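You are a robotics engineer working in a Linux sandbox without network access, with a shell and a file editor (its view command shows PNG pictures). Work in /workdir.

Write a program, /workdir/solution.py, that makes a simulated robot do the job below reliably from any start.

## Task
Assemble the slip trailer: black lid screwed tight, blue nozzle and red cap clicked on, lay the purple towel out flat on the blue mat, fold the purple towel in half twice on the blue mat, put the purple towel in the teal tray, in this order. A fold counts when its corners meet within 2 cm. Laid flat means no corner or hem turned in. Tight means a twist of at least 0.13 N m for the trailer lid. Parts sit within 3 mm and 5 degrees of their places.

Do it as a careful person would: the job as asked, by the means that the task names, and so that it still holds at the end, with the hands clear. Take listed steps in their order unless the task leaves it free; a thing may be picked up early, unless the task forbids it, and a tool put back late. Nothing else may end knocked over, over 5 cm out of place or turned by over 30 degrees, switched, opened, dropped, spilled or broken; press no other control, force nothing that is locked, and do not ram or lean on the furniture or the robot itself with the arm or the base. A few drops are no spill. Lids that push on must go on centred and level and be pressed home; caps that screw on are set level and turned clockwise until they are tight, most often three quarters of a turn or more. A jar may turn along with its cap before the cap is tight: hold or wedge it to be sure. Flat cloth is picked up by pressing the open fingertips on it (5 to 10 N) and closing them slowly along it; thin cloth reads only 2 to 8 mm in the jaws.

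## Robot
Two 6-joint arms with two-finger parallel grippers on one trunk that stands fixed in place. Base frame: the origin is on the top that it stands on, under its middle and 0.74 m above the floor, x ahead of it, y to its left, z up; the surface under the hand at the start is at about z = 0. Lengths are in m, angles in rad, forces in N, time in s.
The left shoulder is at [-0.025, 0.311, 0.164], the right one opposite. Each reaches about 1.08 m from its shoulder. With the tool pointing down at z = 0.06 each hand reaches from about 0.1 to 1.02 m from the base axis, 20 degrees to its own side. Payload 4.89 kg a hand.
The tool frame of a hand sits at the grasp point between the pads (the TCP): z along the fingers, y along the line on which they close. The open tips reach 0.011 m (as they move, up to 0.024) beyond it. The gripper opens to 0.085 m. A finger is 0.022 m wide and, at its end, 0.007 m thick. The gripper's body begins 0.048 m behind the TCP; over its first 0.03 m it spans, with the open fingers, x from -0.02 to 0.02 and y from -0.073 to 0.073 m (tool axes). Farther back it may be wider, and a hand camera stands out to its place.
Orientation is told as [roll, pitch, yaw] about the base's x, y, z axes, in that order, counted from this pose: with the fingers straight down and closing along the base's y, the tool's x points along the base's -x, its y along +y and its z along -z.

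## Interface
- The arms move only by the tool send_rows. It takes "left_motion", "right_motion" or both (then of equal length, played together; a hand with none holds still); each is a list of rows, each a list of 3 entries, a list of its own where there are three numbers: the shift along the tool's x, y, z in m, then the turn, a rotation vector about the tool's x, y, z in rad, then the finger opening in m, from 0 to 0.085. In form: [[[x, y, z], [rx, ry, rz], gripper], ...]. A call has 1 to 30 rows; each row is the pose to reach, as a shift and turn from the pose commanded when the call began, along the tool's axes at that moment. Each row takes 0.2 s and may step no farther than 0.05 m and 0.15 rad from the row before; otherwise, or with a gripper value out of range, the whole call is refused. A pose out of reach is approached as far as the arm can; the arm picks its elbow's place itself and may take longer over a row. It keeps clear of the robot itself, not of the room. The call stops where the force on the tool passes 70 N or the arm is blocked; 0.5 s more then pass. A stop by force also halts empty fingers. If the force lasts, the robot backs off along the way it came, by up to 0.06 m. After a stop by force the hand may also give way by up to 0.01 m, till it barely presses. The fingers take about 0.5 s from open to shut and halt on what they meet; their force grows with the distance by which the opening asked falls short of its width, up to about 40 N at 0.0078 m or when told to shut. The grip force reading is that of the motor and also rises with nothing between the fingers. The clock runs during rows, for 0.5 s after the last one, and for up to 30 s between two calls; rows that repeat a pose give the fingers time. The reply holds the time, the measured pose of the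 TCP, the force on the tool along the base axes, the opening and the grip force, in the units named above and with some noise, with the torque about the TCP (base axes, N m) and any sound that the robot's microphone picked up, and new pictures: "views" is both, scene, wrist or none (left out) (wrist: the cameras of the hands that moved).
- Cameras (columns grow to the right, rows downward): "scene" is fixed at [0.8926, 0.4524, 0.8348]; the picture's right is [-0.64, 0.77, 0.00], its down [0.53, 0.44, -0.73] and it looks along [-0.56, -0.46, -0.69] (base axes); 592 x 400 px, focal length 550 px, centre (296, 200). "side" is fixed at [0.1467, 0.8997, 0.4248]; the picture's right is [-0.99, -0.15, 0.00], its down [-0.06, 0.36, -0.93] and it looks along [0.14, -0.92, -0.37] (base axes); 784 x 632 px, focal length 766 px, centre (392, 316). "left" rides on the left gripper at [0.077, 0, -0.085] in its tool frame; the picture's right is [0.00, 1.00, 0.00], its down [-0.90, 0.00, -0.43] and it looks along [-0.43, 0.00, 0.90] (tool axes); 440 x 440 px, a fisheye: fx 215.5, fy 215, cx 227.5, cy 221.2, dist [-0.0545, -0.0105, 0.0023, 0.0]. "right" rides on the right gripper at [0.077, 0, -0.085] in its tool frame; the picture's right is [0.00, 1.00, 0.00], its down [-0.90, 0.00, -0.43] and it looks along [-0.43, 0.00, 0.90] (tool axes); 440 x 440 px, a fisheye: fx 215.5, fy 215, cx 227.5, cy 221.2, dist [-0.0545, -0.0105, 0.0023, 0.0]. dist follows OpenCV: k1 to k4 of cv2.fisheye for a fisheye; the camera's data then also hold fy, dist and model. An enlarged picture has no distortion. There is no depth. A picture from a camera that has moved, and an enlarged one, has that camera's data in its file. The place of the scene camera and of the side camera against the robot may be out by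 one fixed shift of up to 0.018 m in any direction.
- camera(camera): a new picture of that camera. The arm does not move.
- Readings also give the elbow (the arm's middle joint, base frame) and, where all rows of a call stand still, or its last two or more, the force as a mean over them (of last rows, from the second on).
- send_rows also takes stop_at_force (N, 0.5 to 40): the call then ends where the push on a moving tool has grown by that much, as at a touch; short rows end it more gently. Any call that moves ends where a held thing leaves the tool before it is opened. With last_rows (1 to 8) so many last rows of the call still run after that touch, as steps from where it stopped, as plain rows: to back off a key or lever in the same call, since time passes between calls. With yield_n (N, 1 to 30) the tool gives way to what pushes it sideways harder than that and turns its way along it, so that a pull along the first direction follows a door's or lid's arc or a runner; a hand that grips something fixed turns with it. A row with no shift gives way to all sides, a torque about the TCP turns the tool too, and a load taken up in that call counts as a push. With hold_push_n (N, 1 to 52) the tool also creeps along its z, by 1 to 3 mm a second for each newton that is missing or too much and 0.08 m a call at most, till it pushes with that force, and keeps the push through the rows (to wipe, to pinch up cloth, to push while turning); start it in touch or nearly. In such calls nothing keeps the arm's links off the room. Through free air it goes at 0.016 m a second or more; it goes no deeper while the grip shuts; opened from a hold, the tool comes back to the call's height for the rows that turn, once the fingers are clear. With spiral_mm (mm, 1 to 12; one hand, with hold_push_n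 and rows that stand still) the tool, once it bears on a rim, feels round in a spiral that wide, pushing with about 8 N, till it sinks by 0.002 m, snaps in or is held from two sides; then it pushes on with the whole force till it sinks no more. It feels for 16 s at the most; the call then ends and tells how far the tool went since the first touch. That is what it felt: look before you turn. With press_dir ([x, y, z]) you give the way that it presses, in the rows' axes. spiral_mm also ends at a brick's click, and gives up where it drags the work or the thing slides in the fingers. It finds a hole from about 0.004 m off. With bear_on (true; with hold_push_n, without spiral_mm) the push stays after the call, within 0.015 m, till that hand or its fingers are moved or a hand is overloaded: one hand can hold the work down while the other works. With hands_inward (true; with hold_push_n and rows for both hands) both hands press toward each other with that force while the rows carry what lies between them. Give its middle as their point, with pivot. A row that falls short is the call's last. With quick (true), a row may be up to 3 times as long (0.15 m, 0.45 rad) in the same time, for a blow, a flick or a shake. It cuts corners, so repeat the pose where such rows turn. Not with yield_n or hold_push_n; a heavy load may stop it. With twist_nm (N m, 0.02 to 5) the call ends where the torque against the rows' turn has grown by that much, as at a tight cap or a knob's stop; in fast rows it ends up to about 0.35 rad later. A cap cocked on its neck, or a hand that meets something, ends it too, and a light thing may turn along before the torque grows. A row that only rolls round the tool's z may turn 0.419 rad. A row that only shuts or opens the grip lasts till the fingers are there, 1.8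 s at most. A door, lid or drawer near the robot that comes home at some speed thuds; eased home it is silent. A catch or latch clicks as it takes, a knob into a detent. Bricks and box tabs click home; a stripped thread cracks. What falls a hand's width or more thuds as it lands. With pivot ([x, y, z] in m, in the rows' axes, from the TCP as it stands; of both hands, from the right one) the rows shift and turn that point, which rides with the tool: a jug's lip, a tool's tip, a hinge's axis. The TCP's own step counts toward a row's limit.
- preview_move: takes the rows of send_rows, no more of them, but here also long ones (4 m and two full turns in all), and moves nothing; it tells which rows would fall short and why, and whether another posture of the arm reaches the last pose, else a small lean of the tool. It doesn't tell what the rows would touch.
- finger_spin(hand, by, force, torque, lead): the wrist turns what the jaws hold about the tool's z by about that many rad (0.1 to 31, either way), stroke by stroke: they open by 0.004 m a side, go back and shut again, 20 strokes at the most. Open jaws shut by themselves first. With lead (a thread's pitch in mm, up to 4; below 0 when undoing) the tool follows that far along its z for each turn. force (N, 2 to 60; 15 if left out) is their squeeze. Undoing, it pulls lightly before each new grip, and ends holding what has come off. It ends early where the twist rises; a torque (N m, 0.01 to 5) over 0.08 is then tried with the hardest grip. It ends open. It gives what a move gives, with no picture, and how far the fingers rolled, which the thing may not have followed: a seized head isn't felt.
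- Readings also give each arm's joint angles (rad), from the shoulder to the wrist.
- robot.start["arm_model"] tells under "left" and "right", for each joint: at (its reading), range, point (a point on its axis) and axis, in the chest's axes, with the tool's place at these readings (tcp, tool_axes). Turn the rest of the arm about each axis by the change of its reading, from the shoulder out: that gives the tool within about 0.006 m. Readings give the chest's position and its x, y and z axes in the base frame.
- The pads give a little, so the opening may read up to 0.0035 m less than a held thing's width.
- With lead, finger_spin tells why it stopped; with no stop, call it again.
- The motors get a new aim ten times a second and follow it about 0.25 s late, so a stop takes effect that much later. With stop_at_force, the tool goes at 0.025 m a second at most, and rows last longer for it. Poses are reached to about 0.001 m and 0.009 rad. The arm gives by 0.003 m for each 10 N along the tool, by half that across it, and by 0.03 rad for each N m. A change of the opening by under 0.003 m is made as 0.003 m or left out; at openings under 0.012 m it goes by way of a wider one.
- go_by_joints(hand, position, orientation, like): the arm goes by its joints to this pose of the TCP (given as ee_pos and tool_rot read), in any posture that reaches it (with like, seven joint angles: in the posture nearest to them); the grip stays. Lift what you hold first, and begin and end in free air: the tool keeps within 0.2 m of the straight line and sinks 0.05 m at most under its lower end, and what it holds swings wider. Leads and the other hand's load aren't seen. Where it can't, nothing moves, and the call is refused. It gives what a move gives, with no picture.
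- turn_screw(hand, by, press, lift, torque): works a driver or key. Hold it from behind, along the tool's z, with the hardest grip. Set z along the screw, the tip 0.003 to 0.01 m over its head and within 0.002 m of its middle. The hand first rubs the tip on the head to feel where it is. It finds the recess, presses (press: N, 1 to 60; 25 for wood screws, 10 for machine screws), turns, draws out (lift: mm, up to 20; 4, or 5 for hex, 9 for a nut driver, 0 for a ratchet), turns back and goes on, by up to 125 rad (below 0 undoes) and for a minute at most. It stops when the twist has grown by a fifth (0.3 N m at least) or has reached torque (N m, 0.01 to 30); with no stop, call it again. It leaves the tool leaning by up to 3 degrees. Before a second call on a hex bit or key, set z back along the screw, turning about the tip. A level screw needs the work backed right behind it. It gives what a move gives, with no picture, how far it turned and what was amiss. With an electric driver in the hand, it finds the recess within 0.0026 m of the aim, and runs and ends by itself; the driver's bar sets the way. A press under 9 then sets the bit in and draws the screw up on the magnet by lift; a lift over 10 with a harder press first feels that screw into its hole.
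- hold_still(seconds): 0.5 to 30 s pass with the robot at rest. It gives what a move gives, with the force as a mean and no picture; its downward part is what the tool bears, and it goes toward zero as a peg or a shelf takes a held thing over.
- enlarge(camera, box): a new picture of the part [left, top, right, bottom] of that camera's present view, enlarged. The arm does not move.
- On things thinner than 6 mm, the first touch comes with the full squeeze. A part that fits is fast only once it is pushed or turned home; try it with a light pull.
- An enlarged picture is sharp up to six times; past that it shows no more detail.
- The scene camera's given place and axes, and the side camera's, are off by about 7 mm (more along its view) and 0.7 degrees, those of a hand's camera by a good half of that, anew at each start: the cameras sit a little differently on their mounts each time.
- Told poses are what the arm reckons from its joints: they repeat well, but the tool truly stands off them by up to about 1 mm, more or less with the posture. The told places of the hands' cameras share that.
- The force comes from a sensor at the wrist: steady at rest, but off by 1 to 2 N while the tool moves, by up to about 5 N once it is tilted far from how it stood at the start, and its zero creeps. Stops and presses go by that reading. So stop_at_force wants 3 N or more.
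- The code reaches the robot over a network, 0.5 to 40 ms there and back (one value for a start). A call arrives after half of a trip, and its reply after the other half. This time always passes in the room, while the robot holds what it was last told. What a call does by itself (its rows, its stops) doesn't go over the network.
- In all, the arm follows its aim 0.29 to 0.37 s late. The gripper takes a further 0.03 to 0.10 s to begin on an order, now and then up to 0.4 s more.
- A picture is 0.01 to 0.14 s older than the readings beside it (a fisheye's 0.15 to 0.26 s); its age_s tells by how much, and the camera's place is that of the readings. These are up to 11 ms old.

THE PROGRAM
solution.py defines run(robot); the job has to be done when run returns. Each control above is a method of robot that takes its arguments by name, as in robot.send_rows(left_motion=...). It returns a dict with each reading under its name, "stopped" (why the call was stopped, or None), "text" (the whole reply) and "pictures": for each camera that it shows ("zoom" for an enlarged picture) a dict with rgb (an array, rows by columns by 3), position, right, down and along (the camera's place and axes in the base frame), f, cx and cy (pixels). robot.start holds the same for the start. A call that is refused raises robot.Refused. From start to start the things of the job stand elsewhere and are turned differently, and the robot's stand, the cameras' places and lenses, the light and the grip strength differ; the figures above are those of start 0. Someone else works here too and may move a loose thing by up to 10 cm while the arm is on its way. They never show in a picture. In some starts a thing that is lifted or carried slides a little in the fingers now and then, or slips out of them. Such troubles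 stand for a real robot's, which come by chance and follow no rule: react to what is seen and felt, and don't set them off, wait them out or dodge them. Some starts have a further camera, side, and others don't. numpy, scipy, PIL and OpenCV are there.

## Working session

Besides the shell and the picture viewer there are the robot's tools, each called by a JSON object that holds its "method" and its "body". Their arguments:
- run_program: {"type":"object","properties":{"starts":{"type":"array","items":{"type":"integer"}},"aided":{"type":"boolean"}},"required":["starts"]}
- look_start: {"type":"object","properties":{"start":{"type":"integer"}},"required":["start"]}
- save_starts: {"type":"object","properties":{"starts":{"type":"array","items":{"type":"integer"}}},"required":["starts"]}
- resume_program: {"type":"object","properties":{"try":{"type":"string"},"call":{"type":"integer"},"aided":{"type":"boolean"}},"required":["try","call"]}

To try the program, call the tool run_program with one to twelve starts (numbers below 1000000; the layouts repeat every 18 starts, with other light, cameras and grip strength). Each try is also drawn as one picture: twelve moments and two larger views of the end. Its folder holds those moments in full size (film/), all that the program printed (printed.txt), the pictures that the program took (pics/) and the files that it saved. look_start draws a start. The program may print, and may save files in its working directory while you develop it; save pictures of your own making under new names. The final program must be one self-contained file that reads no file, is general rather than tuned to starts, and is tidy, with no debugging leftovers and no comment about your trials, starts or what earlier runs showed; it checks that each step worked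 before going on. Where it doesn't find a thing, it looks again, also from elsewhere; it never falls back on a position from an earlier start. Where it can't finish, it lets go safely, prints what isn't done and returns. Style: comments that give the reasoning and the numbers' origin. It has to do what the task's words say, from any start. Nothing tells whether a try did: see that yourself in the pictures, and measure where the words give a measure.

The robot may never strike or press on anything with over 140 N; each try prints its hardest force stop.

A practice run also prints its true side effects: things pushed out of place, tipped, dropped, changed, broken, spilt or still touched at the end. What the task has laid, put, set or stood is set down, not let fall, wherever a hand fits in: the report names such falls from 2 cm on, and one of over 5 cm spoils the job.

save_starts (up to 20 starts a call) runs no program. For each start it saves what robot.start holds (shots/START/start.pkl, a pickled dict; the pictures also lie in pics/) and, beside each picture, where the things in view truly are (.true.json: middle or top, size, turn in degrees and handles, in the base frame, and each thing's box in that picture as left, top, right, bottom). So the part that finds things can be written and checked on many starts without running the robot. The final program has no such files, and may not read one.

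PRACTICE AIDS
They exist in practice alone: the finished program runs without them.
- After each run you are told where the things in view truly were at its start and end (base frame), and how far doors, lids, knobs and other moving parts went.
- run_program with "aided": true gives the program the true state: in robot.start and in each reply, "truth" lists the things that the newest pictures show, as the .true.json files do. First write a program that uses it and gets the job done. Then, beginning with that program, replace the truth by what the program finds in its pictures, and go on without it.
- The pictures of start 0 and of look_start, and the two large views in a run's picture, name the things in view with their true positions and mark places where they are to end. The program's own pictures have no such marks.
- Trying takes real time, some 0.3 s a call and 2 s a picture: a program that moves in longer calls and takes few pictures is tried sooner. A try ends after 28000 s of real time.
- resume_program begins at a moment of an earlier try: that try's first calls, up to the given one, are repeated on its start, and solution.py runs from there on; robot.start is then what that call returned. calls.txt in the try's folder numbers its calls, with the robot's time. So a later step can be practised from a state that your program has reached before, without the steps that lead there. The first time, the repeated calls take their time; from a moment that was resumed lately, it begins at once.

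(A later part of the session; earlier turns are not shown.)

```bash
cd /workdir && cat fin/c_views.py fin/d_shapes.py
```

```text
# ---------------------------------------------------------------------------------------------
# Pictures
# ---------------------------------------------------------------------------------------------

CAMERA_PLACE = vec(0.077, 0, -0.085)  # in the tool frame, as told
CAMERA_AXES = np.array([[0, 1, 0], [-0.903, 0, -0.43], [-0.43, 0, 0.903]]).T


class View:
    """A picture and the camera that took it. `mount` is how far the camera truly sits off its
    told place: a shift and a rotation vector along its own axes."""

    def __init__(self, picture, mount=np.zeros(6)):
        self.picture = picture
        self.rgb = picture["rgb"]
        axes = np.array([picture["right"], picture["down"], picture["along"]], float).T
        self.position = picture["position"] + axes @ mount[:3]
        self.axes = axes @ turn(mount[3:])
        self.focal = vec(picture["f"], picture.get("fy", picture["f"]))
        self.middle = vec(picture["cx"], picture["cy"]) - 0.5  # told from the first pixel's edge
        self.bend = picture["dist"] if picture.get("model") == "fisheye" else None

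    def colours(self):
        """Red over green and blue over green, as logarithms, and the brightness. The two ratios
        hardly change with light and shadow; the 10 keeps the grain of dark pixels out of them."""
        soft = cv2.GaussianBlur(self.rgb.astype(np.float32), (0, 0), 0.8)
        red, green, blue = np.moveaxis(np.log(soft + 10), 2, 0)
        return red - green, blue - green, soft.max(axis=2)

    def ground(self):
        """For each pixel, the place on the table that lies behind it."""
        rows, columns = np.indices(self.rgb.shape[:2])
        return self.on_level(np.stack([columns, rows], -1))

    def project(self, points):
        local = (points - self.position) @ self.axes
        if self.bend is None:
            return self.middle + self.focal * local[..., :2] / np.maximum(local[..., 2:], 1e-6)
        radius = norm(local[..., :2]) + 1e-12
        angle = np.arctan2(radius, local[..., 2])
        bent = angle * (1 + sum(k * angle ** (2 * n + 2) for n, k in enumerate(self.bend)))
        return self.middle + self.focal * local[..., :2] * (bent / radius)[..., None]

    def on_level(self, pixels, height=0.0):
        """Where the rays through these pixels meet a level plane."""
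        plane = (np.asarray(pixels, float) - self.middle) / self.focal
        if self.bend is not None:
            plane = cv2.fisheye.undistortPoints(
                plane.reshape(-1, 1, 2), np.eye(3), np.asarray(self.bend, float)).reshape(plane.shape)
        rays = np.concatenate([plane, np.ones_like(plane[..., :1])], -1) @ self.axes.T
        reach = (height - self.position[2]) / np.minimum(rays[..., 2:], -1e-3)
        return self.position + reach * rays


def grown(mask, pixels):
    return cv2.dilate(mask.astype(np.uint8), np.ones((2 * pixels + 1,) * 2, np.uint8)) > 0


def cleaned(mask, pixels=1):
    """The mask without what is thinner than 2 * pixels + 1."""
    return grown(~grown(~mask, pixels), pixels)


def crossings(score, near):
    """The places within the mask `near` where `score` passes zero, to a fraction of a pixel."""
    found = []
    for image, mask, order in ((score, near, [1, 0]), (score.T, near.T, [0, 1])):
        rows, columns = np.nonzero((image[:-1] * image[1:] < 0) & mask[:-1] & mask[1:])
        before, after = image[rows, columns], image[rows + 1, columns]
        found.append(np.column_stack([rows + before / (before - after), columns])[:, order])
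    return np.concatenate(found)


def sample(image, pixels):
    """The image's values at these places."""
    columns, rows = np.moveaxis(np.round(pixels).astype(int), -1, 0)
    return image[rows.clip(0, image.shape[0] - 1), columns.clip(0, image.shape[1] - 1)]


def thinned(points, count):
    return points[:: max(1, len(points) // count)]


def patches(mask, smallest=12):
    """The outer contours of the mask's patches, the largest first."""
    contours, _ = cv2.findContours(mask.astype(np.uint8), cv2.RETR_EXTERNAL, cv2.CHAIN_APPROX_NONE)
    contours = [c[:, 0] for c in contours if cv2.contourArea(c) >= smallest]
    return sorted(contours, key=cv2.contourArea, reverse=True)


# The two colour ratios of the things, as the hand cameras show them (red, blue):
#   table (0.1, -0.35)   mat (-0.35, 0.27)   towel (0.35, 0.5)   tray (-1.2, 0)
#   nozzle (-0.9, 0.55)   cap (1.4, -0.35)   bottle (0, -0.12)
# The limits below lie about halfway between a thing and what may be next to it.

def is_table(view):
    red, blue, light = view.colours
    return (blue < -0.2) & (abs(red - 0.1) < 0.2) & (light > 50)


def is_mat(view):
    red, blue, light = view.colours
    return (red < -0.12) & (blue > 0.12) & (blue > -0.35 * red) & (light > 50)


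def is_tray(view):
    red, blue, light = view.colours
    return (red < -0.35) & (abs(blue) < -0.25 * red) & (blue < 0.2) & (light > 30)


def is_towel(view):
    red, blue, light = view.colours
    return (red > 0.03) & (blue > 0.18) & (blue > 0.75 * red) & (light > 30)


def mat_rim(view):
    """Pixels where the mat borders on the bare table."""
    red, blue, _ = view.colours
    mat, table = cleaned(is_mat(view), 2), cleaned(is_table(view), 2)
    if not mat.any() or not table.any():
        return np.zeros((0, 2))
    tint = blue - red
    halfway = (np.median(tint[mat]) + np.median(tint[table])) / 2
    return thinned(crossings(tint - halfway, grown(mat, 3) & grown(table, 3)), 300)


def forgiving(misses, scale):
    """Misses for a least-squares fit in which those far above `scale` count for little."""
    return np.sign(misses) * scale * np.sqrt(np.log1p((misses / scale) ** 2))


def calibrate(views, mat):
    """The mount of a hand camera, and the mat, that best explain the mat's edges in all views.

    The camera sits some 4 mm and 0.4 degrees off its told place, more than the lid's thread
    forgives. That error turns with the hand and the mat does not, which tells the two apart."""
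    rims = [mat_rim(view) for view in views]
    start = np.concatenate([np.zeros(6), mat, [0]])
    # How far off each may be: the mount, the mat, and the pixels by which blur moves an edge.
    spread = vec(0.004, 0.004, 0.006, 0.007, 0.007, 0.007, 0.02, 0.02, 0.05, 0.02, 0.02, 0.5)

    def misses(values):
        parts = []
        for view, rim in zip(views, rims):
            view = View(view.picture, values[:6])
            points = view.on_level(rim)
            pixel = norm(points - view.position) ** 2 / view.position[2] / view.focal[0]
            parts.append(Rectangle(*values[6:11]).outside(points) / pixel + values[11])
        return np.concatenate(parts)

    values = start
    for scale in (8.0, 2.0, 0.6):
        values = least_squares(lambda v: np.append(forgiving(misses(v), scale), (v - start) / spread),
                               values, x_scale=spread).x
    return values[:6], Rectangle(*values[6:11]), np.median(abs(misses(values)))


class Eyes:
    """The two hand cameras. The fixed ones are too far away, and the arms hide much from them."""

    def __init__(self, arms):
        self.arms = arms
        self.mount = {hand: np.zeros(6) for hand in HANDS}

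    def wide(self, hand):
        self.arms.wait()  # a picture is up to 0.26 s older than the pose that comes with it
        return View(self.arms.robot.camera(camera=hand)["pictures"][hand], self.mount[hand])

    def close(self, hand, point, radius, wait=True):
        """An enlarged picture of what lies within `radius` of `point`."""
        if wait:
            self.arms.wait()
        pose = self.arms.pose(hand)
        right, below, along = (pose.R @ CAMERA_AXES).T
        lens = dict(self.arms.robot.start["pictures"][hand]) if "pictures" in self.arms.robot.start and hand in self.arms.robot.start["pictures"] else dict(rgb=np.zeros((440,440,3)),f=215.5,fy=215,cx=227.5,cy=221.2,dist=[-0.0545,-0.0105,0.0023,0],model='fisheye')
        lens.update(position=pose.p + pose.R @ CAMERA_PLACE, right=right, down=below, along=along)
        view = View(lens, self.mount[hand])
        size = view.rgb.shape[0]
        half = np.clip(view.focal[0] * math.atan(radius / norm(point - view.position)), 25, 110)
        u, v = np.clip(view.project(point), half, size - half)
        box = [int(round(edge)) for edge in (u - half, v - half, u + half, v + half)]
        reply = self.arms.robot.enlarge(camera=hand, box=box)
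        return View(reply["pictures"]["zoom"], self.mount[hand])


# ---------------------------------------------------------------------------------------------
# Seeing the parts of the trailer
# ---------------------------------------------------------------------------------------------

def filled(mask, view):
    """Highlights cut stripes up to 2 mm wide out of a glossy part's colour: close them."""
    return ~cleaned(~mask, max(1, round(0.0012 * view.focal[0] / view.position[2])))


def is_nozzle(view, mat):
    """On the table any blue will do; in front of the mat it has to be a deeper one."""
    red, blue, light = view.colours
    over_mat = mat.outside(view.ground) < 0.0015 + 2 * view.position[2] / view.focal[0]
    bare = over_mat & is_mat(view)
    mat_blue = np.median(blue[bare]) if bare.sum() > 5000 else 0.28
    mask = (blue > np.where(over_mat, mat_blue + 0.14, 0.12)) & (red < -0.4 * blue) & (light > 25)
    return filled(mask & ~is_tray(view), view)


def is_cap(view, mat):
    red, blue, _ = view.colours
    return filled((red > 0.45) & (blue < 0.55 * red), view)


def is_black(view, mat):
    light = view.colours[2]
    return light < 0.4 * np.percentile(light, 70)


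def is_white(view, mat):
    red, blue, light = view.colours
    table = is_table(view)
    table_blue = np.median(blue[table]) if table.any() else -0.35
    return cleaned((blue > 0.62 * table_blue) & (blue < 0.08) & (abs(red) < 0.12)
                   & (light > 0.6 * np.percentile(light, 70)), 2)


class Shape:
    """A round part. `profile` holds (height over its open end, radius) in mm, measured in
    enlarged pictures. `droops` tell how far its axis points down in each way that it can lie."""

    def __init__(self, name, colour, profile, droops=()):
        self.name, self.colour, self.droops = name, colour, droops
        self.heights, self.radii = np.array(profile).T / 1000
        self.length, self.radius = self.heights.max(), self.radii.max()

    def standing(self, x, y, floor=0.0):
        return Part(self, vec(x, y, floor), UP)

    def lying(self, x, y, yaw, droop, floor=0.0):
        """With its middle over (x, y) and its lowest point on the floor."""
        axis = math.cos(droop) * toward(yaw) - math.sin(droop) * UP
        lowest = (self.heights * axis[2] - self.radii * norm(flat(axis))).min()
        return Part(self, vec(x, y, floor - lowest) - flat(axis) * self.length / 2, axis)


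BOTTLE = Shape("bottle", is_white, [(0, 25), (2, 26), (58, 26), (72, 14), (84, 14)])
MOUTH = Shape("bottle's mouth", is_black, [(77, 10.7), (78, 10.7)])
LID = Shape("lid", is_black, [(0, 17.3), (15, 17.3), (16, 16.5), (16, 5), (23.5, 5), (25, 4)],
            droops=(0, 0.95))
NOZZLE = Shape("nozzle", is_nozzle, [(0, 8.3), (12, 8.2), (18, 3.3), (30, 3.3), (34, 1.3)],
               droops=(0.275,))
CAP = Shape("cap", is_cap, [(0, 6.85), (18.1, 6.85), (19.4, 6.3), (19.9, 5.1)], droops=(0,))

RING = np.linspace(0, 2 * math.pi, 48, endpoint=False)
COMPASS = np.array([toward(angle)[:2] for angle in np.radians(np.arange(0, 360, 1.5))]).T


class Part(namedtuple("Part", "shape base axis")):
    """A shape in a place: the middle of its open end, and its axis from there."""

    @property
    def centre(self):
        return self.base + self.axis * self.shape.length / 2

    @property
    def upright(self):
        return self.axis[2] > 0.95

    @property
    def floor(self):
        return self.rings()[..., 2].min()

    def rings(self):
        first = unit(np.cross(self.axis, X if abs(self.axis[0]) < 0.7 else Y))
        spokes = np.outer(np.cos(RING), first) + np.outer(np.sin(RING), np.cross(self.axis, first))
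        return (self.base + self.shape.heights[:, None, None] * self.axis
                + self.shape.radii[:, None, None] * spokes)

    def outside(self, view, pixels):
        """How far the pixels lie outside the part's outline in this view, in metres at the part.

        The outline is the union of the convex hulls of neighbouring rings, and the distance from
        a convex hull is the largest lead over it in any direction."""
        extent = (view.project(self.rings()) @ COMPASS).max(axis=1)
        hulls = np.maximum(extent[:-1], extent[1:])
        lead = ((pixels @ COMPASS)[:, None, :] - hulls).max(axis=2).min(axis=1)
        return lead * ((self.centre - view.position) @ view.axes[:, 2]) / view.focal[0]


def fit_outline(view, outline, make, guess, steps):
    """The part `make(*values)` whose outline fits these pixels best, and the mean miss."""
    outline = thinned(outline, 90).astype(float)

    def misses(values):
        # The last value widens the outline: a colour limit never falls just on the edge.
        return make(*values[:-1]).outside(view, outline) - values[-1]

    values, steps = vec(*guess, 0), vec(*steps, 0.001)
    for scale in (0.003, 0.0004):
        values = least_squares(lambda v: 1000 * np.append(forgiving(misses(v), scale), 3 * v[-1]),
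                               values, x_scale=steps, max_nfev=25).x
    return make(*values[:-1]), np.minimum(abs(misses(values)), 0.003).mean() + abs(values[-1]) / 3


def outlines(view, shape, mat, height):
    """The patches of the shape's colour and about its size, as (pixels, box at `height`)."""
    found = []
    longest = 1.3 * math.hypot(shape.length - shape.heights[0], 2 * shape.radius)
    for pixels in patches(shape.colour(view, mat)):
        box = Rectangle.around(view.on_level(pixels, height))
        if 1.3 * shape.radius < box.width and box.length < longest:
            found.append((pixels, box))
    return found


def fit_part(view, shape, pixels, box, floor=0.0):
    """How the part that shows in these pixels stands or lies, and the mean miss."""
    place = (box.x, box.y)
    fits = [fit_outline(view, pixels, lambda x, y: shape.standing(x, y, floor), place, (0.001,) * 2)]
    if fits[0][1] > 0.0003 or shape is not LID:
        fits += [fit_outline(view, pixels, lambda x, y, yaw: shape.lying(x, y, yaw, droop, floor),
                             (*place, box.yaw + k * math.pi / 2), (0.001, 0.001, 0.05))
                 for k in range(4) for droop in shape.droops]
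    return sorted(fits, key=lambda fit: fit[1])
```

```bash
cd /workdir && cat fin/e_table.py fin/y_survey.py fin/dev.py exp/f3.py exp/f4.py exp/f5.py
```

```text
# ---------------------------------------------------------------------------------------------
# What stands on the table, and how much room it leaves the hand
# ---------------------------------------------------------------------------------------------

PARKED = {LEFT: Pose(vec(0.38, 0.55, 0.35), down()), RIGHT: Pose(vec(0.45, -0.5, 0.33), down())}
ROBOT_FEET = vec([0.02, 0, 0.05], [0.06, -0.42, 0.08], [0.06, 0.42, 0.08])  # x, y, radius
TRAY_HEIGHT, TRAY_FLOOR, HEAP_HEIGHT = 0.04, 0.004, 0.075


def hand_balls(gap):
    """Balls (x, y, z, radius) in the tool frame that cover fingers, links, body and camera.
    The first four are the fingertips."""
    tip, half = fingertip(gap), gap / 2
    balls = [(x, side * (half + 0.0035), tip - 0.004, 0.005) for x in (-0.007, 0.007) for side in (-1, 1)]
    for side in (-1, 1):
        balls += [(0, side * (half + 0.005), tip - 0.02, 0.011),
                  (0, side * (half + 0.014), tip - 0.042, 0.015),
                  (0, side * (0.047 + 0.12 * gap), -0.065, 0.019)]
    balls += [(0, 0, z, 0.038) for z in (-0.11, -0.15, -0.19)]
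    return np.array(balls + [(0, 0, -0.065, 0.022), (*CAMERA_PLACE, 0.024)])


class Table:
    """The things seen so far, and the ways of the right hand among them."""

    def __init__(self, arms, eyes):
        self.arms, self.eyes = arms, eyes
        self.mat = self.tray = None
        self.heap = np.zeros((0, 3))  # points on the towel's outline
        self.parts = {}  # shape -> Part, for those that stand or lie on the table
        self.trailer_top = BOTTLE.length

    def holds(self, point):
        """Whether a point is in the working area: the mat, and the table to its right."""
        return (0 < point[0] < self.mat.corner(1, 0)[0] + 0.1
                and -0.72 < point[1] < self.mat.corner(0, 1)[1] + 0.02
                and (norm(ROBOT_FEET[:, :2] - point[:2]) > ROBOT_FEET[:, 2] + 0.02).all())

    def floor_at(self, point):
        return TRAY_FLOOR if self.tray and self.tray.outside(point) < 0 else 0.0

    def obstacles(self, without=None):
        """Upright cylinders (x, y, radius, top). Two huge ones stand for the crowded bench
        beyond the mat and for the laundry to its left."""
        far = 50.0
        found = [(x, y, radius, 0.1 if y else 1.0) for x, y, radius in ROBOT_FEET]
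        found += [(self.mat.corner(1, 0)[0] + 0.1 + far, 0, far, 0.2),
                  (0.4, self.mat.corner(0, 1)[1] + 0.03 + far, far, 0.12)]
        found += [(x, y, 0.02, HEAP_HEIGHT) for x, y, _ in self.heap]
        if self.tray:
            found += [(*self.tray.corner(*side)[:2], 0.004, TRAY_HEIGHT)
                      for s in np.linspace(-1, 1, 30) for side in ((s, 1), (s, -1), (1, s), (-1, s))]
        for shape, part in self.parts.items():
            if shape is without:
                continue
            x, y, z = part.centre
            if shape is BOTTLE:
                found += [(x, y, 0.027, 0.066), (x, y, 0.018, 0.088), (x, y, 0.009, self.trailer_top)]
            else:
                found += [(x, y, max(shape.radius, shape.length / 2), z + shape.length / 2)]
        return np.array(found)

    @staticmethod
    def room(pose, gap, obstacles, hand=RIGHT):
        """The least distance of a hand and its wrist from anything; below zero if the pose
        collides, or if the arm would be folded, stretched or twisted to near its limits."""
        joints = arm_joints(hand, pose)
        if (joints is None or not 0.45 < joints[2] < 2.72 or math.sin(joints[4]) < 0.45
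                or abs(joints[5]) > ROLL_RANGE):
            return -1.0
        balls = hand_balls(gap)
        middles = np.vstack([pose.p + balls[:, :3] @ pose.R.T, arm_shape(hand, joints)[1]])
        radii = np.append(balls[:, 3], [0.065] * 3)
        beside = norm(middles[:, None, :2] - obstacles[:, :2]) - obstacles[:, 2]
        above = middles[:, None, 2] - obstacles[:, 3]
        nearest = np.hypot(np.maximum(beside, 0), np.maximum(above, 0)).min(axis=1)
        # The table cannot have been moved, so only the wrist keeps its distance from it.
        return min((nearest - radii).min(), (middles[-3:, 2] - radii[-3:]).min(),
                   (middles[4:, 2] - radii[4:]).min() + 0.02)

    def go(self, poses, gap=None, without=None, deeper=0.0):
        """Take the right hand to the first of these poses that it can get to, and return that.

        It goes as low as is safe, so that a part which slips out of the fingers falls little."""
        obstacles = self.obstacles(without)
        for goal in itertools.islice(poses, 12):
            heights = []
            for height in (0.07, 0.12, 0.16, 0.2, 0.28):
                way = round_the_base(RIGHT, at_least(self.arms.pose(RIGHT), height), at_least(goal, height))
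                if all(self.room(way(s), gap or 0.04, obstacles) > 0.02 for s in np.linspace(0, 1, 25)):
                    heights.append(height)
            for height in sorted({*heights[:1], *heights[-1:]}) or [0.28]:
                if self.arms.reaches(RIGHT, goal, height, deeper):
                    self.arms.travel(RIGHT, goal, gap, height)
                    return goal
        raise OutOfReach("the right hand finds no way there")

    def joint_travel(self, pose):
        now, then = arm_joints(RIGHT, self.arms.pose(RIGHT)), arm_joints(RIGHT, pose)
        return 0.0 if now is None else abs(then - now).max()

    def look_down(self, point, height=0.14, yaws=None, slant=0.0, gap=None):
        """Bring the right camera above `point`, or `slant` short of it, or as near as it can go."""
        outward, obstacles = unit(flat(point - SHOULDER)), self.obstacles()
        place = CAMERA_PLACE + CAMERA_AXES @ self.eyes.mount[RIGHT][:3]
        options = []
        for yaw, aside, lift in itertools.product(yaws or np.radians(np.arange(0, 360, 20)),
                                                  (0, 0.04, 0.08, 0.12), (0, 0.05)):
            camera = flat(point) - slant * toward(yaw) + aside * outward
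            pose = Pose(camera - flat(down(yaw) @ place) + (height + lift) * UP, down(yaw))
            if self.room(pose, gap or self.arms.opening[RIGHT], obstacles) > 0.012:
                options.append((60 * aside + 10 * lift + 0.3 * self.joint_travel(pose), pose))
        return self.go(best_first(options), gap)

    # -- finding things --

    def find_mat(self, hand):
        """Look at the table from high up, from another place each time, till the mat is seen."""
        for x, y in ((0.47, 0.1), (0.55, 0.2), (0.4, 0.0)):
            self.arms.travel(hand, Pose(vec(x, y, 0.36), down()), OPEN)
            view = self.eyes.wide(hand)
            for pixels in patches(cleaned(is_mat(view), 2), 5000)[:1]:
                box = Rectangle.around(view.on_level(pixels))
                if 0.3 < box.width and box.length < 0.8:
                    if abs(box.yaw) > math.pi / 4:  # its first side is to be the one along x
                        box = Rectangle(box.x, box.y, box.yaw % math.pi - math.pi / 2, box.width, box.length)
                    self.mat = box
                    return view
        raise Trouble("the blue mat is not to be seen")

    def calibrate(self, hand, views):
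        mount, mat, miss = calibrate(views, self.mat)
        if miss > 0.5:
            raise Trouble(f"the {hand} camera's views of the mat do not agree")
        self.eyes.mount[hand], self.mat = mount, mat

    def note_tray(self, view):
        for pixels in patches(cleaned(is_tray(view), 1), 2000):
            box = Rectangle.around(view.on_level(cv2.convexHull(pixels)[:, 0], TRAY_HEIGHT))
            if self.holds(box.centre) and 0.18 < box.width and box.length < 0.34:
                self.tray = box
                return True
        return False

    def note_heap(self, view):
        for pixels in patches(cleaned(is_towel(view), 1), 1000):
            points = view.on_level(thinned(pixels, 30), 0.02)
            if self.holds(points.mean(axis=0)):
                self.heap = np.vstack([points, (points + points.mean(axis=0)) / 2])
                return

    def sightings(self, view, shape):
        """Where this view shows something of the shape's colour and size."""
        boxes = [box for _, box in outlines(view, shape, self.mat, shape.length / 3 if shape is not BOTTLE else 0.045)]
        bottle = self.parts.get(BOTTLE) if shape is not BOTTLE else None
        return [box.centre for box in boxes if self.holds(box.centre)
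                and not (bottle and bottle.outside(view, view.project(box.centre + shape.length / 3 * UP)[None])[0] < 0)]

    def note_things(self, view):
        """Bring the places of the tray and the loose parts up to date from a wide view."""
        self.note_tray(view)
        for shape in list(self.parts):
            places = self.sightings(view, shape)
            if len(places) == 1 and norm(places[0] - flat(self.parts[shape].centre)) > 0.015:
                self.parts[shape] = shape.standing(*places[0][:2])

    def search_views(self):
        """Views that between them cover the working area, the strip beside the mat first."""
        side = self.mat.corner(0, -1)[1]
        for x, y, yaw in ((0.42, side - 0.08, 0.0), (0.55, side - 0.12, 1.3), (0.36, side, -1.3),
                          (0.5, self.mat.y, 0.0), (0.5, -0.55, 0.0), (0.3, self.mat.y, 1.3)):
            try:
                self.go([Pose(vec(x, y, 0.3), down(yaw))], OPEN if self.arms.gap(RIGHT) < 0.005 else None)
            except OutOfReach:
                continue
            yield self.eyes.wide(RIGHT)

    def places(self, shape):
        """Where a part may be: where it was last seen, then wherever a search turns it up."""
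        if shape in self.parts:
            yield flat(self.parts[shape].centre)
        for view in self.search_views():
            self.note_things(view)
            yield from self.sightings(view, shape)


def best_first(options):
    return [pose for _, pose in sorted(options, key=lambda option: option[0])]


def survey(table):
    """Find the mat, calibrate both cameras on its edges, and note what stands where."""
    arms, eyes = table.arms, table.eyes
    arms.travel(RIGHT, PARKED[RIGHT], OPEN)
    views = [table.find_mat(LEFT)]
    for along, across, height, yaw in ((0.4, -0.4, 0.25, 1.5), (0.1, 0.3, 0.15, 1.5), (0.5, -0.3, 0.17, -1.5)):
        arms.travel(LEFT, Pose(table.mat.corner(along, across) + height * UP, down(yaw)), height=0.15)
        views.append(eyes.wide(LEFT))
    table.calibrate(LEFT, views)
    overview = View(views[0].picture, eyes.mount[LEFT])
    table.note_heap(overview)
    arms.travel(LEFT, PARKED[LEFT])

    # The right hand does the fine work, so it also sees one corner from close by, from three sides.
    corner = table.mat.corner(1, -1)
    ahead = heading(corner - SHOULDER)
    views = []
    for yaw in (ahead + 2.0, ahead, ahead - 2.0):
        arms.travel(RIGHT, Pose(corner + 0.06 * toward(yaw) + 0.15 * UP, down(yaw)), height=0.15)
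        views += [eyes.wide(RIGHT), eyes.close(RIGHT, corner, 0.08, wait=False)]
    high = list(itertools.islice(table.search_views(), 1))
    table.calibrate(RIGHT, views + high)
    for view in (overview, View(high[0].picture, eyes.mount[RIGHT])):
        table.note_tray(view)
        for shape in (BOTTLE, LID, NOZZLE, CAP):
            for place in table.sightings(view, shape)[:1]:
                table.parts[shape] = shape.standing(*place[:2])


# ---- development harness (not part of the final program) ----
import pickle, os, json, re, time, traceback
np.set_printoptions(precision=4, suppress=True, linewidth=200)
_LOG=None
def say(*a):
    global _LOG
    _LOG=_LOG or open('log.txt','w'); print(*a,file=_LOG,flush=True)
class Spy:
    def __init__(s,r): s.r=r; s.start=r.start; s.Refused=r.Refused; s.n=0; s.truth={t['name']:t for t in r.start.get('truth',[])}; s.tag=''; s.last=r.start; s.keep=True
    def __getattr__(s,name):
        def f(**kw):
            s.n+=1
            try: o=getattr(s.r,name)(**kw)
            except s.Refused as e: say(s.n,name,'REFUSED',e); raise
            for t in o.get('truth',[]) or []: s.truth[t['name']]=t
            opts={k:(v if not k.endswith('_motion') else len(v)) for k,v in kw.items()}
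            if name in('camera','enlarge'):
                pic=next(iter(o['pictures'].values())); say(s.n,name,opts,s.tag)
                if s.keep: os.makedirs('d',exist_ok=True); pickle.dump(dict(pic=pic,cam=kw['camera'],tag=s.tag,truth=dict(s.truth),seen=[t['name'] for t in o.get('truth',[]) or []],last={k:v for k,v in s.last.items() if k not in('pictures','text','arm_model')}),open('d/%03d.pkl'%s.n,'wb'))
            elif name=='preview_move': say(s.n,'preview',o['text'][:200].replace('\n',' '))
            else:
                s.last=o
                for h in [h for h in HANDS if h+'_motion' in kw] or ([kw['hand']] if 'hand' in kw else []):
                    say(s.n,h[0],'t',o['time'],o[h+'_ee_pos'],o[h+'_tool_rot'],'F',o[h+'_contact_force'],'T',o[h+'_torque'],'gap',o[h+'_finger_gap'],o[h+'_finger_force'],{k:v for k,v in opts.items() if not k.endswith('_motion')} or '')
                x=[l[:260] for l in o['text'].split('\n') if not re.match(r'(left_|right_|chest|time|left joints|right joints)',l)]
                if x: say('    >>',x)
            return o
        return f
def claim():
    Q=json.load(open('/workdir/exp/queue.json'))
    for k,v in enumerate(Q):
        try: os.mkdir('/workdir/exp/claimed/%d'%k)
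        except OSError: continue
        print('VARIANT',v); return v
    print('VARIANT last',Q[-1]); return Q[-1]
def restore(T,run):
    l=[l for l in open('/workdir/runs/%s/log.txt'%run) if l.startswith('SURVEY')][0].replace('np.float64','')
    T.mat,T.tray=[Rectangle(*[float(x) for x in re.findall(r'=\(?(-?[\d.e-]+)',m)]) for m in re.findall(r'Rectangle\((.*?width=\(?[\d.]+)',l)]
    for h in HANDS: T.eyes.mount[h]=np.array([float(x) for x in re.search(r"'%s': array\(\[([^\]]*)\]"%h,l).group(1).split(',')])
    T.trailer_top=0.124
def rel(r,tag):
    t=r.truth['purple towel']; C=np.array(t['own_corners'])
    say('TRUTH',tag,C.tolist(),t['lies_open'],t['top_z']); return C,t
def show(o): say('OUTLINE',o.corners.round(4).tolist(),o.sides,o.blunt,round(o.area,4))
def stack(r,tag,yaw=0.0):
    C,t=rel(r,tag); D=C[:,None]-C[None]; R=turn(-yaw*UP)
    print(tag,r.n,' '.join(n+str(np.round(1e3*R@(C[i]-C[3])).astype(int).tolist()).replace(' ','') for n,i in (('B',2),('C',1),('D',0))),'xy %.1f'%(1e3*norm(D[...,:2]).max()),'top',t['top_z'])
INJECT={}
def tr(r,*names):
    return [(n[-6:],r.truth[n]['centre'],r.truth[n]['tilt']) for n in names if n in r.truth]
NAME={LID:'trailer lid',NOZZLE:'trailer nozzle',CAP:'nozzle cap',BOTTLE:'slip trailer bottle'}
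def run(robot):
    r=Spy(robot); a=Arms(r); e=Eyes(a); T=Table(a,e); A=Assembly(T); v=claim()
    try:
        survey(T); say('SURVEY',T.mat,T.tray,{s.name:p.centre for s,p in T.parts.items()},e.mount); say(list(a.reply))
        for shape in (LID,NOZZLE,CAP):
            r.tag=shape.name; INJECT[shape.name]=1e-3*vec(*v,0)
            for k in range(6):
                try: A.add(shape); break
                except Trouble as t:
                    print('TROUBLE',r.n,t); say('TROUBLE',t); INJECT.clear(); A.free_hand()
            print(shape.name,'t',a.reply['time'],r.n,tr(r,NAME[shape],NAME[BOTTLE]))
    except Exception: print(traceback.format_exc()[-700:])
V={}
def rel(r,tag):
    t=r.truth['purple towel']; C=np.array(t['own_corners']); k=int(np.argmin(C[:,2])); D=C[:,None]-C[None]
    say('TRUTH',tag,C.tolist(),t['lies_open'],t['top_z']); return C,t
def show(o): say('OUTLINE',o.corners.tolist(),o.sides,o.blunt,o.area)
def stack(r,tag):
    C,t=rel(r,tag); k=int(np.argmin(C[:,2])); D=C[:,None]-C[None]
    print(tag,r.n,'ref',k,C[k],[(i,*np.round(1e3*(C[i]-C[k])).astype(int).tolist()) for i in range(4) if i!=k],'xy %.1f'%(1e3*norm(D[...,:2]).max()),'top',t['top_z'])
def run(robot):
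    r=Spy(robot); a=Arms(r); e=Eyes(a); T=Table(a,e); W=Towel(T); V.update(claim())
    try:
        survey(T); say('SURVEY',T.mat,T.tray,{s.name:p.centre for s,p in T.parts.items()},e.mount); T.trailer_top=0.124
        r.tag='flat'; o=W.lay_out(); show(o); C,t=rel(r,'flat'); d=lambda i,j:round(1e3*norm(C[i]-C[j]))
        print('FLAT',r.n,d(0,1),d(3,2),d(1,2),d(0,3),'diag',d(0,2),d(1,3),t['lies_open'],t['top_z'],'far x',C[:,0].max()-T.mat.x)
        for c in o.corners[2:]: e.close(LEFT,c,0.08,wait=False)
        r.tag='f1'; o=W.fold_first(o); show(o); C,t=rel(r,'f1'); print('F1',r.n,1e3*(C[2]-C[3]),1e3*(C[1]-C[0]))
        e.close(LEFT,o.centre,0.2,wait=False)
        r.tag='f2'; o=W.fold_second(o); show(o); stack(r,'F2')
        e.close(LEFT,o.centre,0.15,wait=False); e.close(LEFT,o.corners[2],0.05,wait=False)
        r.tag='tray'; o=W.put_in_tray(o); show(o); stack(r,'TRAY')
        e.close(RIGHT,o.centre,0.15,wait=False); print(a.reply['time'])
    except Exception: print(traceback.format_exc()[-700:])
V={}
def run(robot):
    r=Spy(robot); a=Arms(r); e=Eyes(a); T=Table(a,e); W=Towel(T); V.update(claim()); restore(T,'045_start8')
    o=W.outline(e.wide(LEFT),0.021); show(o); stack(r,'F2')
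    _, near, far, crease = o.corners
    outward = left_of(unit(far - near)); spot = far - 0.057 * unit(far - near)
    W.park(LEFT)
    p=Pinch(spot + 0.007 * outward, outward, heading(near - far), V['g'], V['roll'], 4)
    a.travel(RIGHT,p.pose(0.11),p.gap); a.move({RIGHT:p.pose(0.03)},seconds=1.2); a.settle(RIGHT,p.pose(0.03),0.001); a.touch(RIGHT,0.04)
    tr=p.closing(a.pose(RIGHT)); r.tag='side'; look=lambda: e.close(RIGHT,tips_of(a.pose(RIGHT))+0.015*X+0.005*UP,0.06)
    look(); last=a.pose(RIGHT)
    for k0,k1 in ((0,2),(2,4),(4,6),(6,8),(8,20)):
        now=a.pose(RIGHT); seg=tr[k0:k1]
        if not seg: break
        a.send({RIGHT:[(Pose(now.p+q.p-last.p,now.R),g) for q,g in seg]},hold_push_n=V.get('push',10)); last=seg[-1][0]; look()
    for dz in (0.015,0.03):
        a.shift([RIGHT],dz*UP,seconds=1); print(a.gap(RIGHT)); look()
    stack(r,'lifted')
```

```bash
cd /workdir && cat fin/f_parts.py
```

```text
# ---------------------------------------------------------------------------------------------
# Finding and handling the loose parts
# ---------------------------------------------------------------------------------------------

# Where an upright part is gripped: the height of the fingertips over its foot, and its width there.
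# The bottle is taken at the neck, or at the lid once that is on.
GRIP = {BOTTLE: (0.074, 0.035), LID: (0.003, 0.035), NOZZLE: (0.005, 0.0166), CAP: (0.008, 0.0137)}
PLAY = 0.016  # by which the fingers are wider than a part while they go down round it
COMPLIANCE = 0.00047  # m by which arm and pads give for each newton along the tool

# Standing a part up: it is picked with the wrist leaning toward its closed end, and put down with
# the wrist leaning 70 degrees the other way, where the gripper's body is 12 mm from the table.
# That leaves it 12 to 19 degrees from upright, and it topples only from 35 degrees on.
PICK_LEAN = {LID: -0.14, NOZZLE: -0.30, CAP: -0.14}
PICK_STATION = {LID: 0.012, NOZZLE: 0.012, CAP: 0.015}  # of the pads' middle, from the open end
STAND_LEAN = math.radians(70)

YAWS = np.radians(np.arange(0, 360, 15))


def grip_pose(point, yaw, gaps, lean=0.0, roll=0.0, lowest=0.001):
    """The pose with `point` on the tool's axis and the fingertips' lowest corner at `lowest`."""
    R = leaning(toward(yaw), lean) @ leaning(left_of(toward(yaw)), roll) @ down(yaw)
    corner = min(fingertip(gap) * R[2, 2] - 0.011 * abs(R[2, 0]) - (gap / 2 + 0.007) * abs(R[2, 1])
                 for gap in gaps)
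    return Pose(point + R[:, 2] * (lowest - corner - point[2]) / R[2, 2], R)


def gaps_for(shape):
    """The opening with which to go down round a part, and the one at which it is held."""
    return GRIP[shape][1] + PLAY, GRIP[shape][1]


def upright_grip(part, yaw, lean=0.0):
    height = part.base[2] + GRIP[part.shape][0]
    return grip_pose(flat(part.base) + (height + 0.008) * UP, yaw, gaps_for(part.shape), lean,
                     lowest=height)


def stand_up_grips(part):
    """A part on its head can be taken from any side; it takes two turns to come upright."""
    shape = part.shape
    yaws = YAWS if part.axis[2] < -0.95 else [heading(-part.axis)]
    lean = PICK_LEAN[shape] if part.axis[2] > -0.5 else -0.3
    return [grip_pose(part.base + PICK_STATION[shape] * part.axis, yaw, gaps_for(shape), lean,
                      lowest=part.floor + 0.001) for yaw in yaws]


class Handler:
    """The right hand's work with loose parts."""

    def __init__(self, table):
        self.table, self.arms, self.eyes = table, table.arms, table.eyes
        self.held = None  # (part, pose of the hand), both as they were at the pick

    # -- looking --

    def examine(self, shape, point):
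        """A close look at what may be the part; None if it is not."""
        table = self.table
        for _ in range(3):
            table.look_down(point, gap=OPEN)
            table.note_things(self.eyes.wide(RIGHT))
            part = self.fit(shape, point)
            if part:
                return self.orient_cap(part) if shape is CAP and part.upright else part
            if shape not in table.parts or norm(flat(table.parts[shape].centre - point)) < 0.015:
                return None
            point = flat(table.parts[shape].centre)  # it has been moved meanwhile
        return None

    def fit(self, shape, point):
        view = self.eyes.close(RIGHT, flat(point) + 0.01 * UP, 0.045, wait=False)
        fits = [fit_part(view, shape, pixels, box, self.table.floor_at(box.centre))[0]
                for pixels, box in outlines(view, shape, self.table.mat, 0.01)]
        part, miss = min(fits, key=lambda fit: fit[1], default=(None, 1))
        say('fit', shape.name, part and (part.centre, part.axis), miss)
        # The right shape misses by about 0.2 mm, a wrong one by 1.5 mm or more.
        return part if miss < 0.0008 else None

    def orient_cap(self, cap):
        """A standing cap has the same outline either way up, but its open end shows a dark hole."""
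        view = self.eyes.close(RIGHT, cap.centre, 0.03, wait=False)
        top = Part(CAP, cap.base + CAP.length * UP, -UP)
        rim = top.rings()[0] - top.base
        inner, outer = (np.median(sample(view.colours[2], view.project(top.base + share * rim)))
                        for share in (0.15, 0.78))
        return top if inner < 0.6 * outer else cap

    def find(self, shape):
        """The loose part, from a close look at each place where it may be."""
        for point in self.table.places(shape):
            try:
                part = self.examine(shape, point)
            except OutOfReach:
                continue
            if part:
                self.table.parts[shape] = part
                return part
        raise Trouble(f"the {shape.name} is nowhere to be seen")

    # -- picking up and putting down --

    def pick(self, part, grips, gap=None):
        """Close on the part in the first of these poses that the arm can take."""
        arms, (wide, width) = self.arms, gaps_for(part.shape)
        gap = gap or wide
        hover = self.table.go((raised(grip, 0.03) for grip in grips), gap, part.shape, deeper=0.03)
        arms.settle(RIGHT, hover, 0.001)
        if arms.touch(RIGHT, arms.pose(RIGHT).p[2] - hover.p[2] + 0.027, force=5):
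            raise Trouble(f"the fingers met something on the way down to the {part.shape.name}")
        arms.settle(RIGHT, raised(hover, -0.03))
        self.close(part.shape, gap)
        self.held = part, arms.pose(RIGHT)
        self.table.parts.pop(part.shape, None)

    def close(self, shape, gap):
        """In small steps, so that the pads do not flick a light part away."""
        width = GRIP[shape][1]
        self.arms.grip([RIGHT], *np.arange(gap - 0.004, width - 0.004, -0.0032), 0, 0)
        if not 0.7 * width < self.arms.gap(RIGHT) < width + 0.01:
            raise Trouble(f"the fingers missed the {shape.name}")

    def unload(self):
        """Take the push off before the fingers open, or the hand would lurch down."""
        for _ in range(3):
            if self.arms.load(RIGHT) < 2.5:
                return
            self.arms.shift([RIGHT], COMPLIANCE * (self.arms.load(RIGHT) - 1) * UP, seconds=0.4)

    def let_go(self):
        self.unload()
        gaps = self.arms.gap(RIGHT) + vec(0.003, 0.006, 0.01, PLAY, PLAY)
        self.arms.grip([RIGHT], *np.minimum(gaps, OPEN))
        self.held = None

    def withdraw(self):
        self.arms.move({RIGHT: raised(backed(self.arms.pose(RIGHT), 0.045), 0.005)}, seconds=1.0)

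    def put_down(self, options):
        """Set the held part on the table in the first (pose, part there) that can be reached."""
        arms, hovers = self.arms, [raised(pose, 0.025) for pose, _ in options]
        hover = self.table.go(hovers, deeper=0.02)
        there = next(there for (_, there), other in zip(options, hovers) if other is hover)
        arms.touch(RIGHT, 0.034, step=0.002)
        self.table.parts[there.shape] = there
        self.let_go()
        self.withdraw()

    def spots(self, near, obstacles):
        """Places with room all round for the upright hand, the nearest to `near` first."""
        grid = [vec(x, y, 0) for x in np.arange(0.3, 0.62, 0.04) for y in np.arange(-0.3, 0.2, 0.04)]
        free = [spot for spot in grid if norm(flat(spot - SHOULDER)) > 0.33
                and abs(self.table.mat.outside(spot)) > 0.025 and not self.table.floor_at(spot)
                and (norm(obstacles[:, :2] - spot[:2]) - obstacles[:, 2]).min() > 0.09]
        return sorted(free, key=lambda spot: norm(spot - flat(near)))

    def effort(self, grip, pose):
        """A measure of the way from one pose to another, to choose the shortest."""
        return abs(arm_joints(RIGHT, pose) - arm_joints(RIGHT, grip)).max() + 3 * norm(pose.p - grip.p)

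    def roomy_grips(self, part, grips, margin, obstacles=None):
        """Those of the grips that leave the hand this margin, the roomy and near ones first."""
        table = self.table
        obstacles = table.obstacles(part.shape) if obstacles is None else obstacles
        rooms = [table.room(grip, gaps_for(part.shape)[0], obstacles) for grip in grips]
        return best_first([(0.2 * table.joint_travel(grip) - 100 * min(room, 0.03), grip)
                           for room, grip in zip(rooms, grips) if room > margin])

    def stand_up(self, part):
        table, shape = self.table, part.shape
        obstacles, gaps = table.obstacles(shape), gaps_for(shape)
        self.pick(part, self.roomy_grips(part, stand_up_grips(part), 0.012))
        options = []
        for spot, yaw in itertools.product(self.spots(part.centre, obstacles), YAWS):
            pose = grip_pose(spot + 0.011 * UP, yaw, gaps, STAND_LEAN)
            if table.room(pose, gaps[0], obstacles) > 0.025:
                there = shape.standing(*(pose.p + pose.R[:, 2] * fingertip(gaps[1]))[:2])
                options.append((self.effort(self.held[1], pose), (pose, there)))
        self.put_down(best_first(options))

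    def pick_anyhow(self, part):
        """Pick a part where the hand is cramped, in a grip that only has to carry it."""
        shape, options = part.shape, []
        obstacles, (wide, width) = self.table.obstacles(shape), gaps_for(shape)
        leans = (0, -0.3, 0.3, -0.55, 0.55)
        if abs(part.axis[2]) > 0.95:
            standing = shape.standing(*part.base[:2], part.floor)
            grips = [(abs(lean), upright_grip(standing, yaw, lean), wide) for yaw in YAWS for lean in leans]
        else:
            # Gripped askew, a round part turns in between the pads by itself.
            grips, thick = [], shape.heights[1]
            for end, skew, lean, roll in itertools.product((0, math.pi), (0, -0.3, 0.3, -0.55, 0.55),
                                                           leans, (0, -0.15, 0.15)):
                yaw = heading(part.axis) + end + skew
                gap = width + 0.012 + thick * abs(math.sin(skew))
                point = part.base + thick / 2 * part.axis - 0.01 * lean * toward(yaw)
                grips.append((abs(lean) + 1.5 * abs(skew) + 3 * abs(roll),
                              grip_pose(point, yaw, (gap, width), lean, roll, part.floor + 0.001), gap))
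        for cost, pose, gap in grips:
            room = self.table.room(pose, gap, obstacles)
            if room > 0.002:
                cost += 0.03 * self.table.joint_travel(pose) - 50 * min(room, 0.015)
                options.append((cost, (pose, gap)))
        for grip, gap in best_first(options)[:30]:
            with contextlib.suppress(OutOfReach):
                square = unit(part.axis - (part.axis @ grip.R[:, 1]) * flat(grip.R[:, 1]))
                return self.pick(Part(shape, part.centre - square * shape.length / 2, square), [grip], gap)
        raise Trouble(f"the {shape.name} lies where the hand cannot get at it")

    def set_aside(self):
        """Put the held part down as it was taken, at a place where the hand has room."""
        table, (part, grip) = self.table, self.held
        obstacles, options = table.obstacles(), []
        foot = flat(part.centre) + part.floor * UP
        for spot, yaw in itertools.product(self.spots(self.arms.pose(RIGHT).p, obstacles)[:25], YAWS):
            spin = turn(yaw * UP)
            pose = Pose(spot + spin @ (grip.p - foot), spin @ grip.R)
            there = Part(part.shape, spot + spin @ (part.base - foot), spin @ part.axis)
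            if table.room(pose, gaps_for(part.shape)[0], obstacles) > 0.02 and (
                    abs(part.axis[2]) > 0.95 or self.roomy_grips(there, stand_up_grips(there), 0.025, obstacles)):
                options.append((self.effort(grip, pose), (pose, there)))
        self.put_down(best_first(options))

    def take_upright(self, shape):
        """Get the part into the upright hand, open end down."""
        for _ in range(6):
            part = self.find(shape)
            try:
                if part.upright:
                    return self.pick(part, self.roomy_grips(part, [upright_grip(part, yaw) for yaw in YAWS], 0.008))
                self.stand_up(part)
            except OutOfReach:
                if not self.held:
                    self.pick_anyhow(part)
                self.set_aside()
        raise Trouble(f"the {shape.name} will not stand up")

    def free_hand(self):
        """After a mishap: set down what the fingers still hold, and take them clear."""
        self.arms.wait()
        if self.held and self.arms.gap(RIGHT) > 0.005:
            if self.held[0].shape is not BOTTLE:
                return self.set_aside()
            self.arms.touch(RIGHT, 0.012, step=0.002)
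        self.let_go()
        self.withdraw()
```

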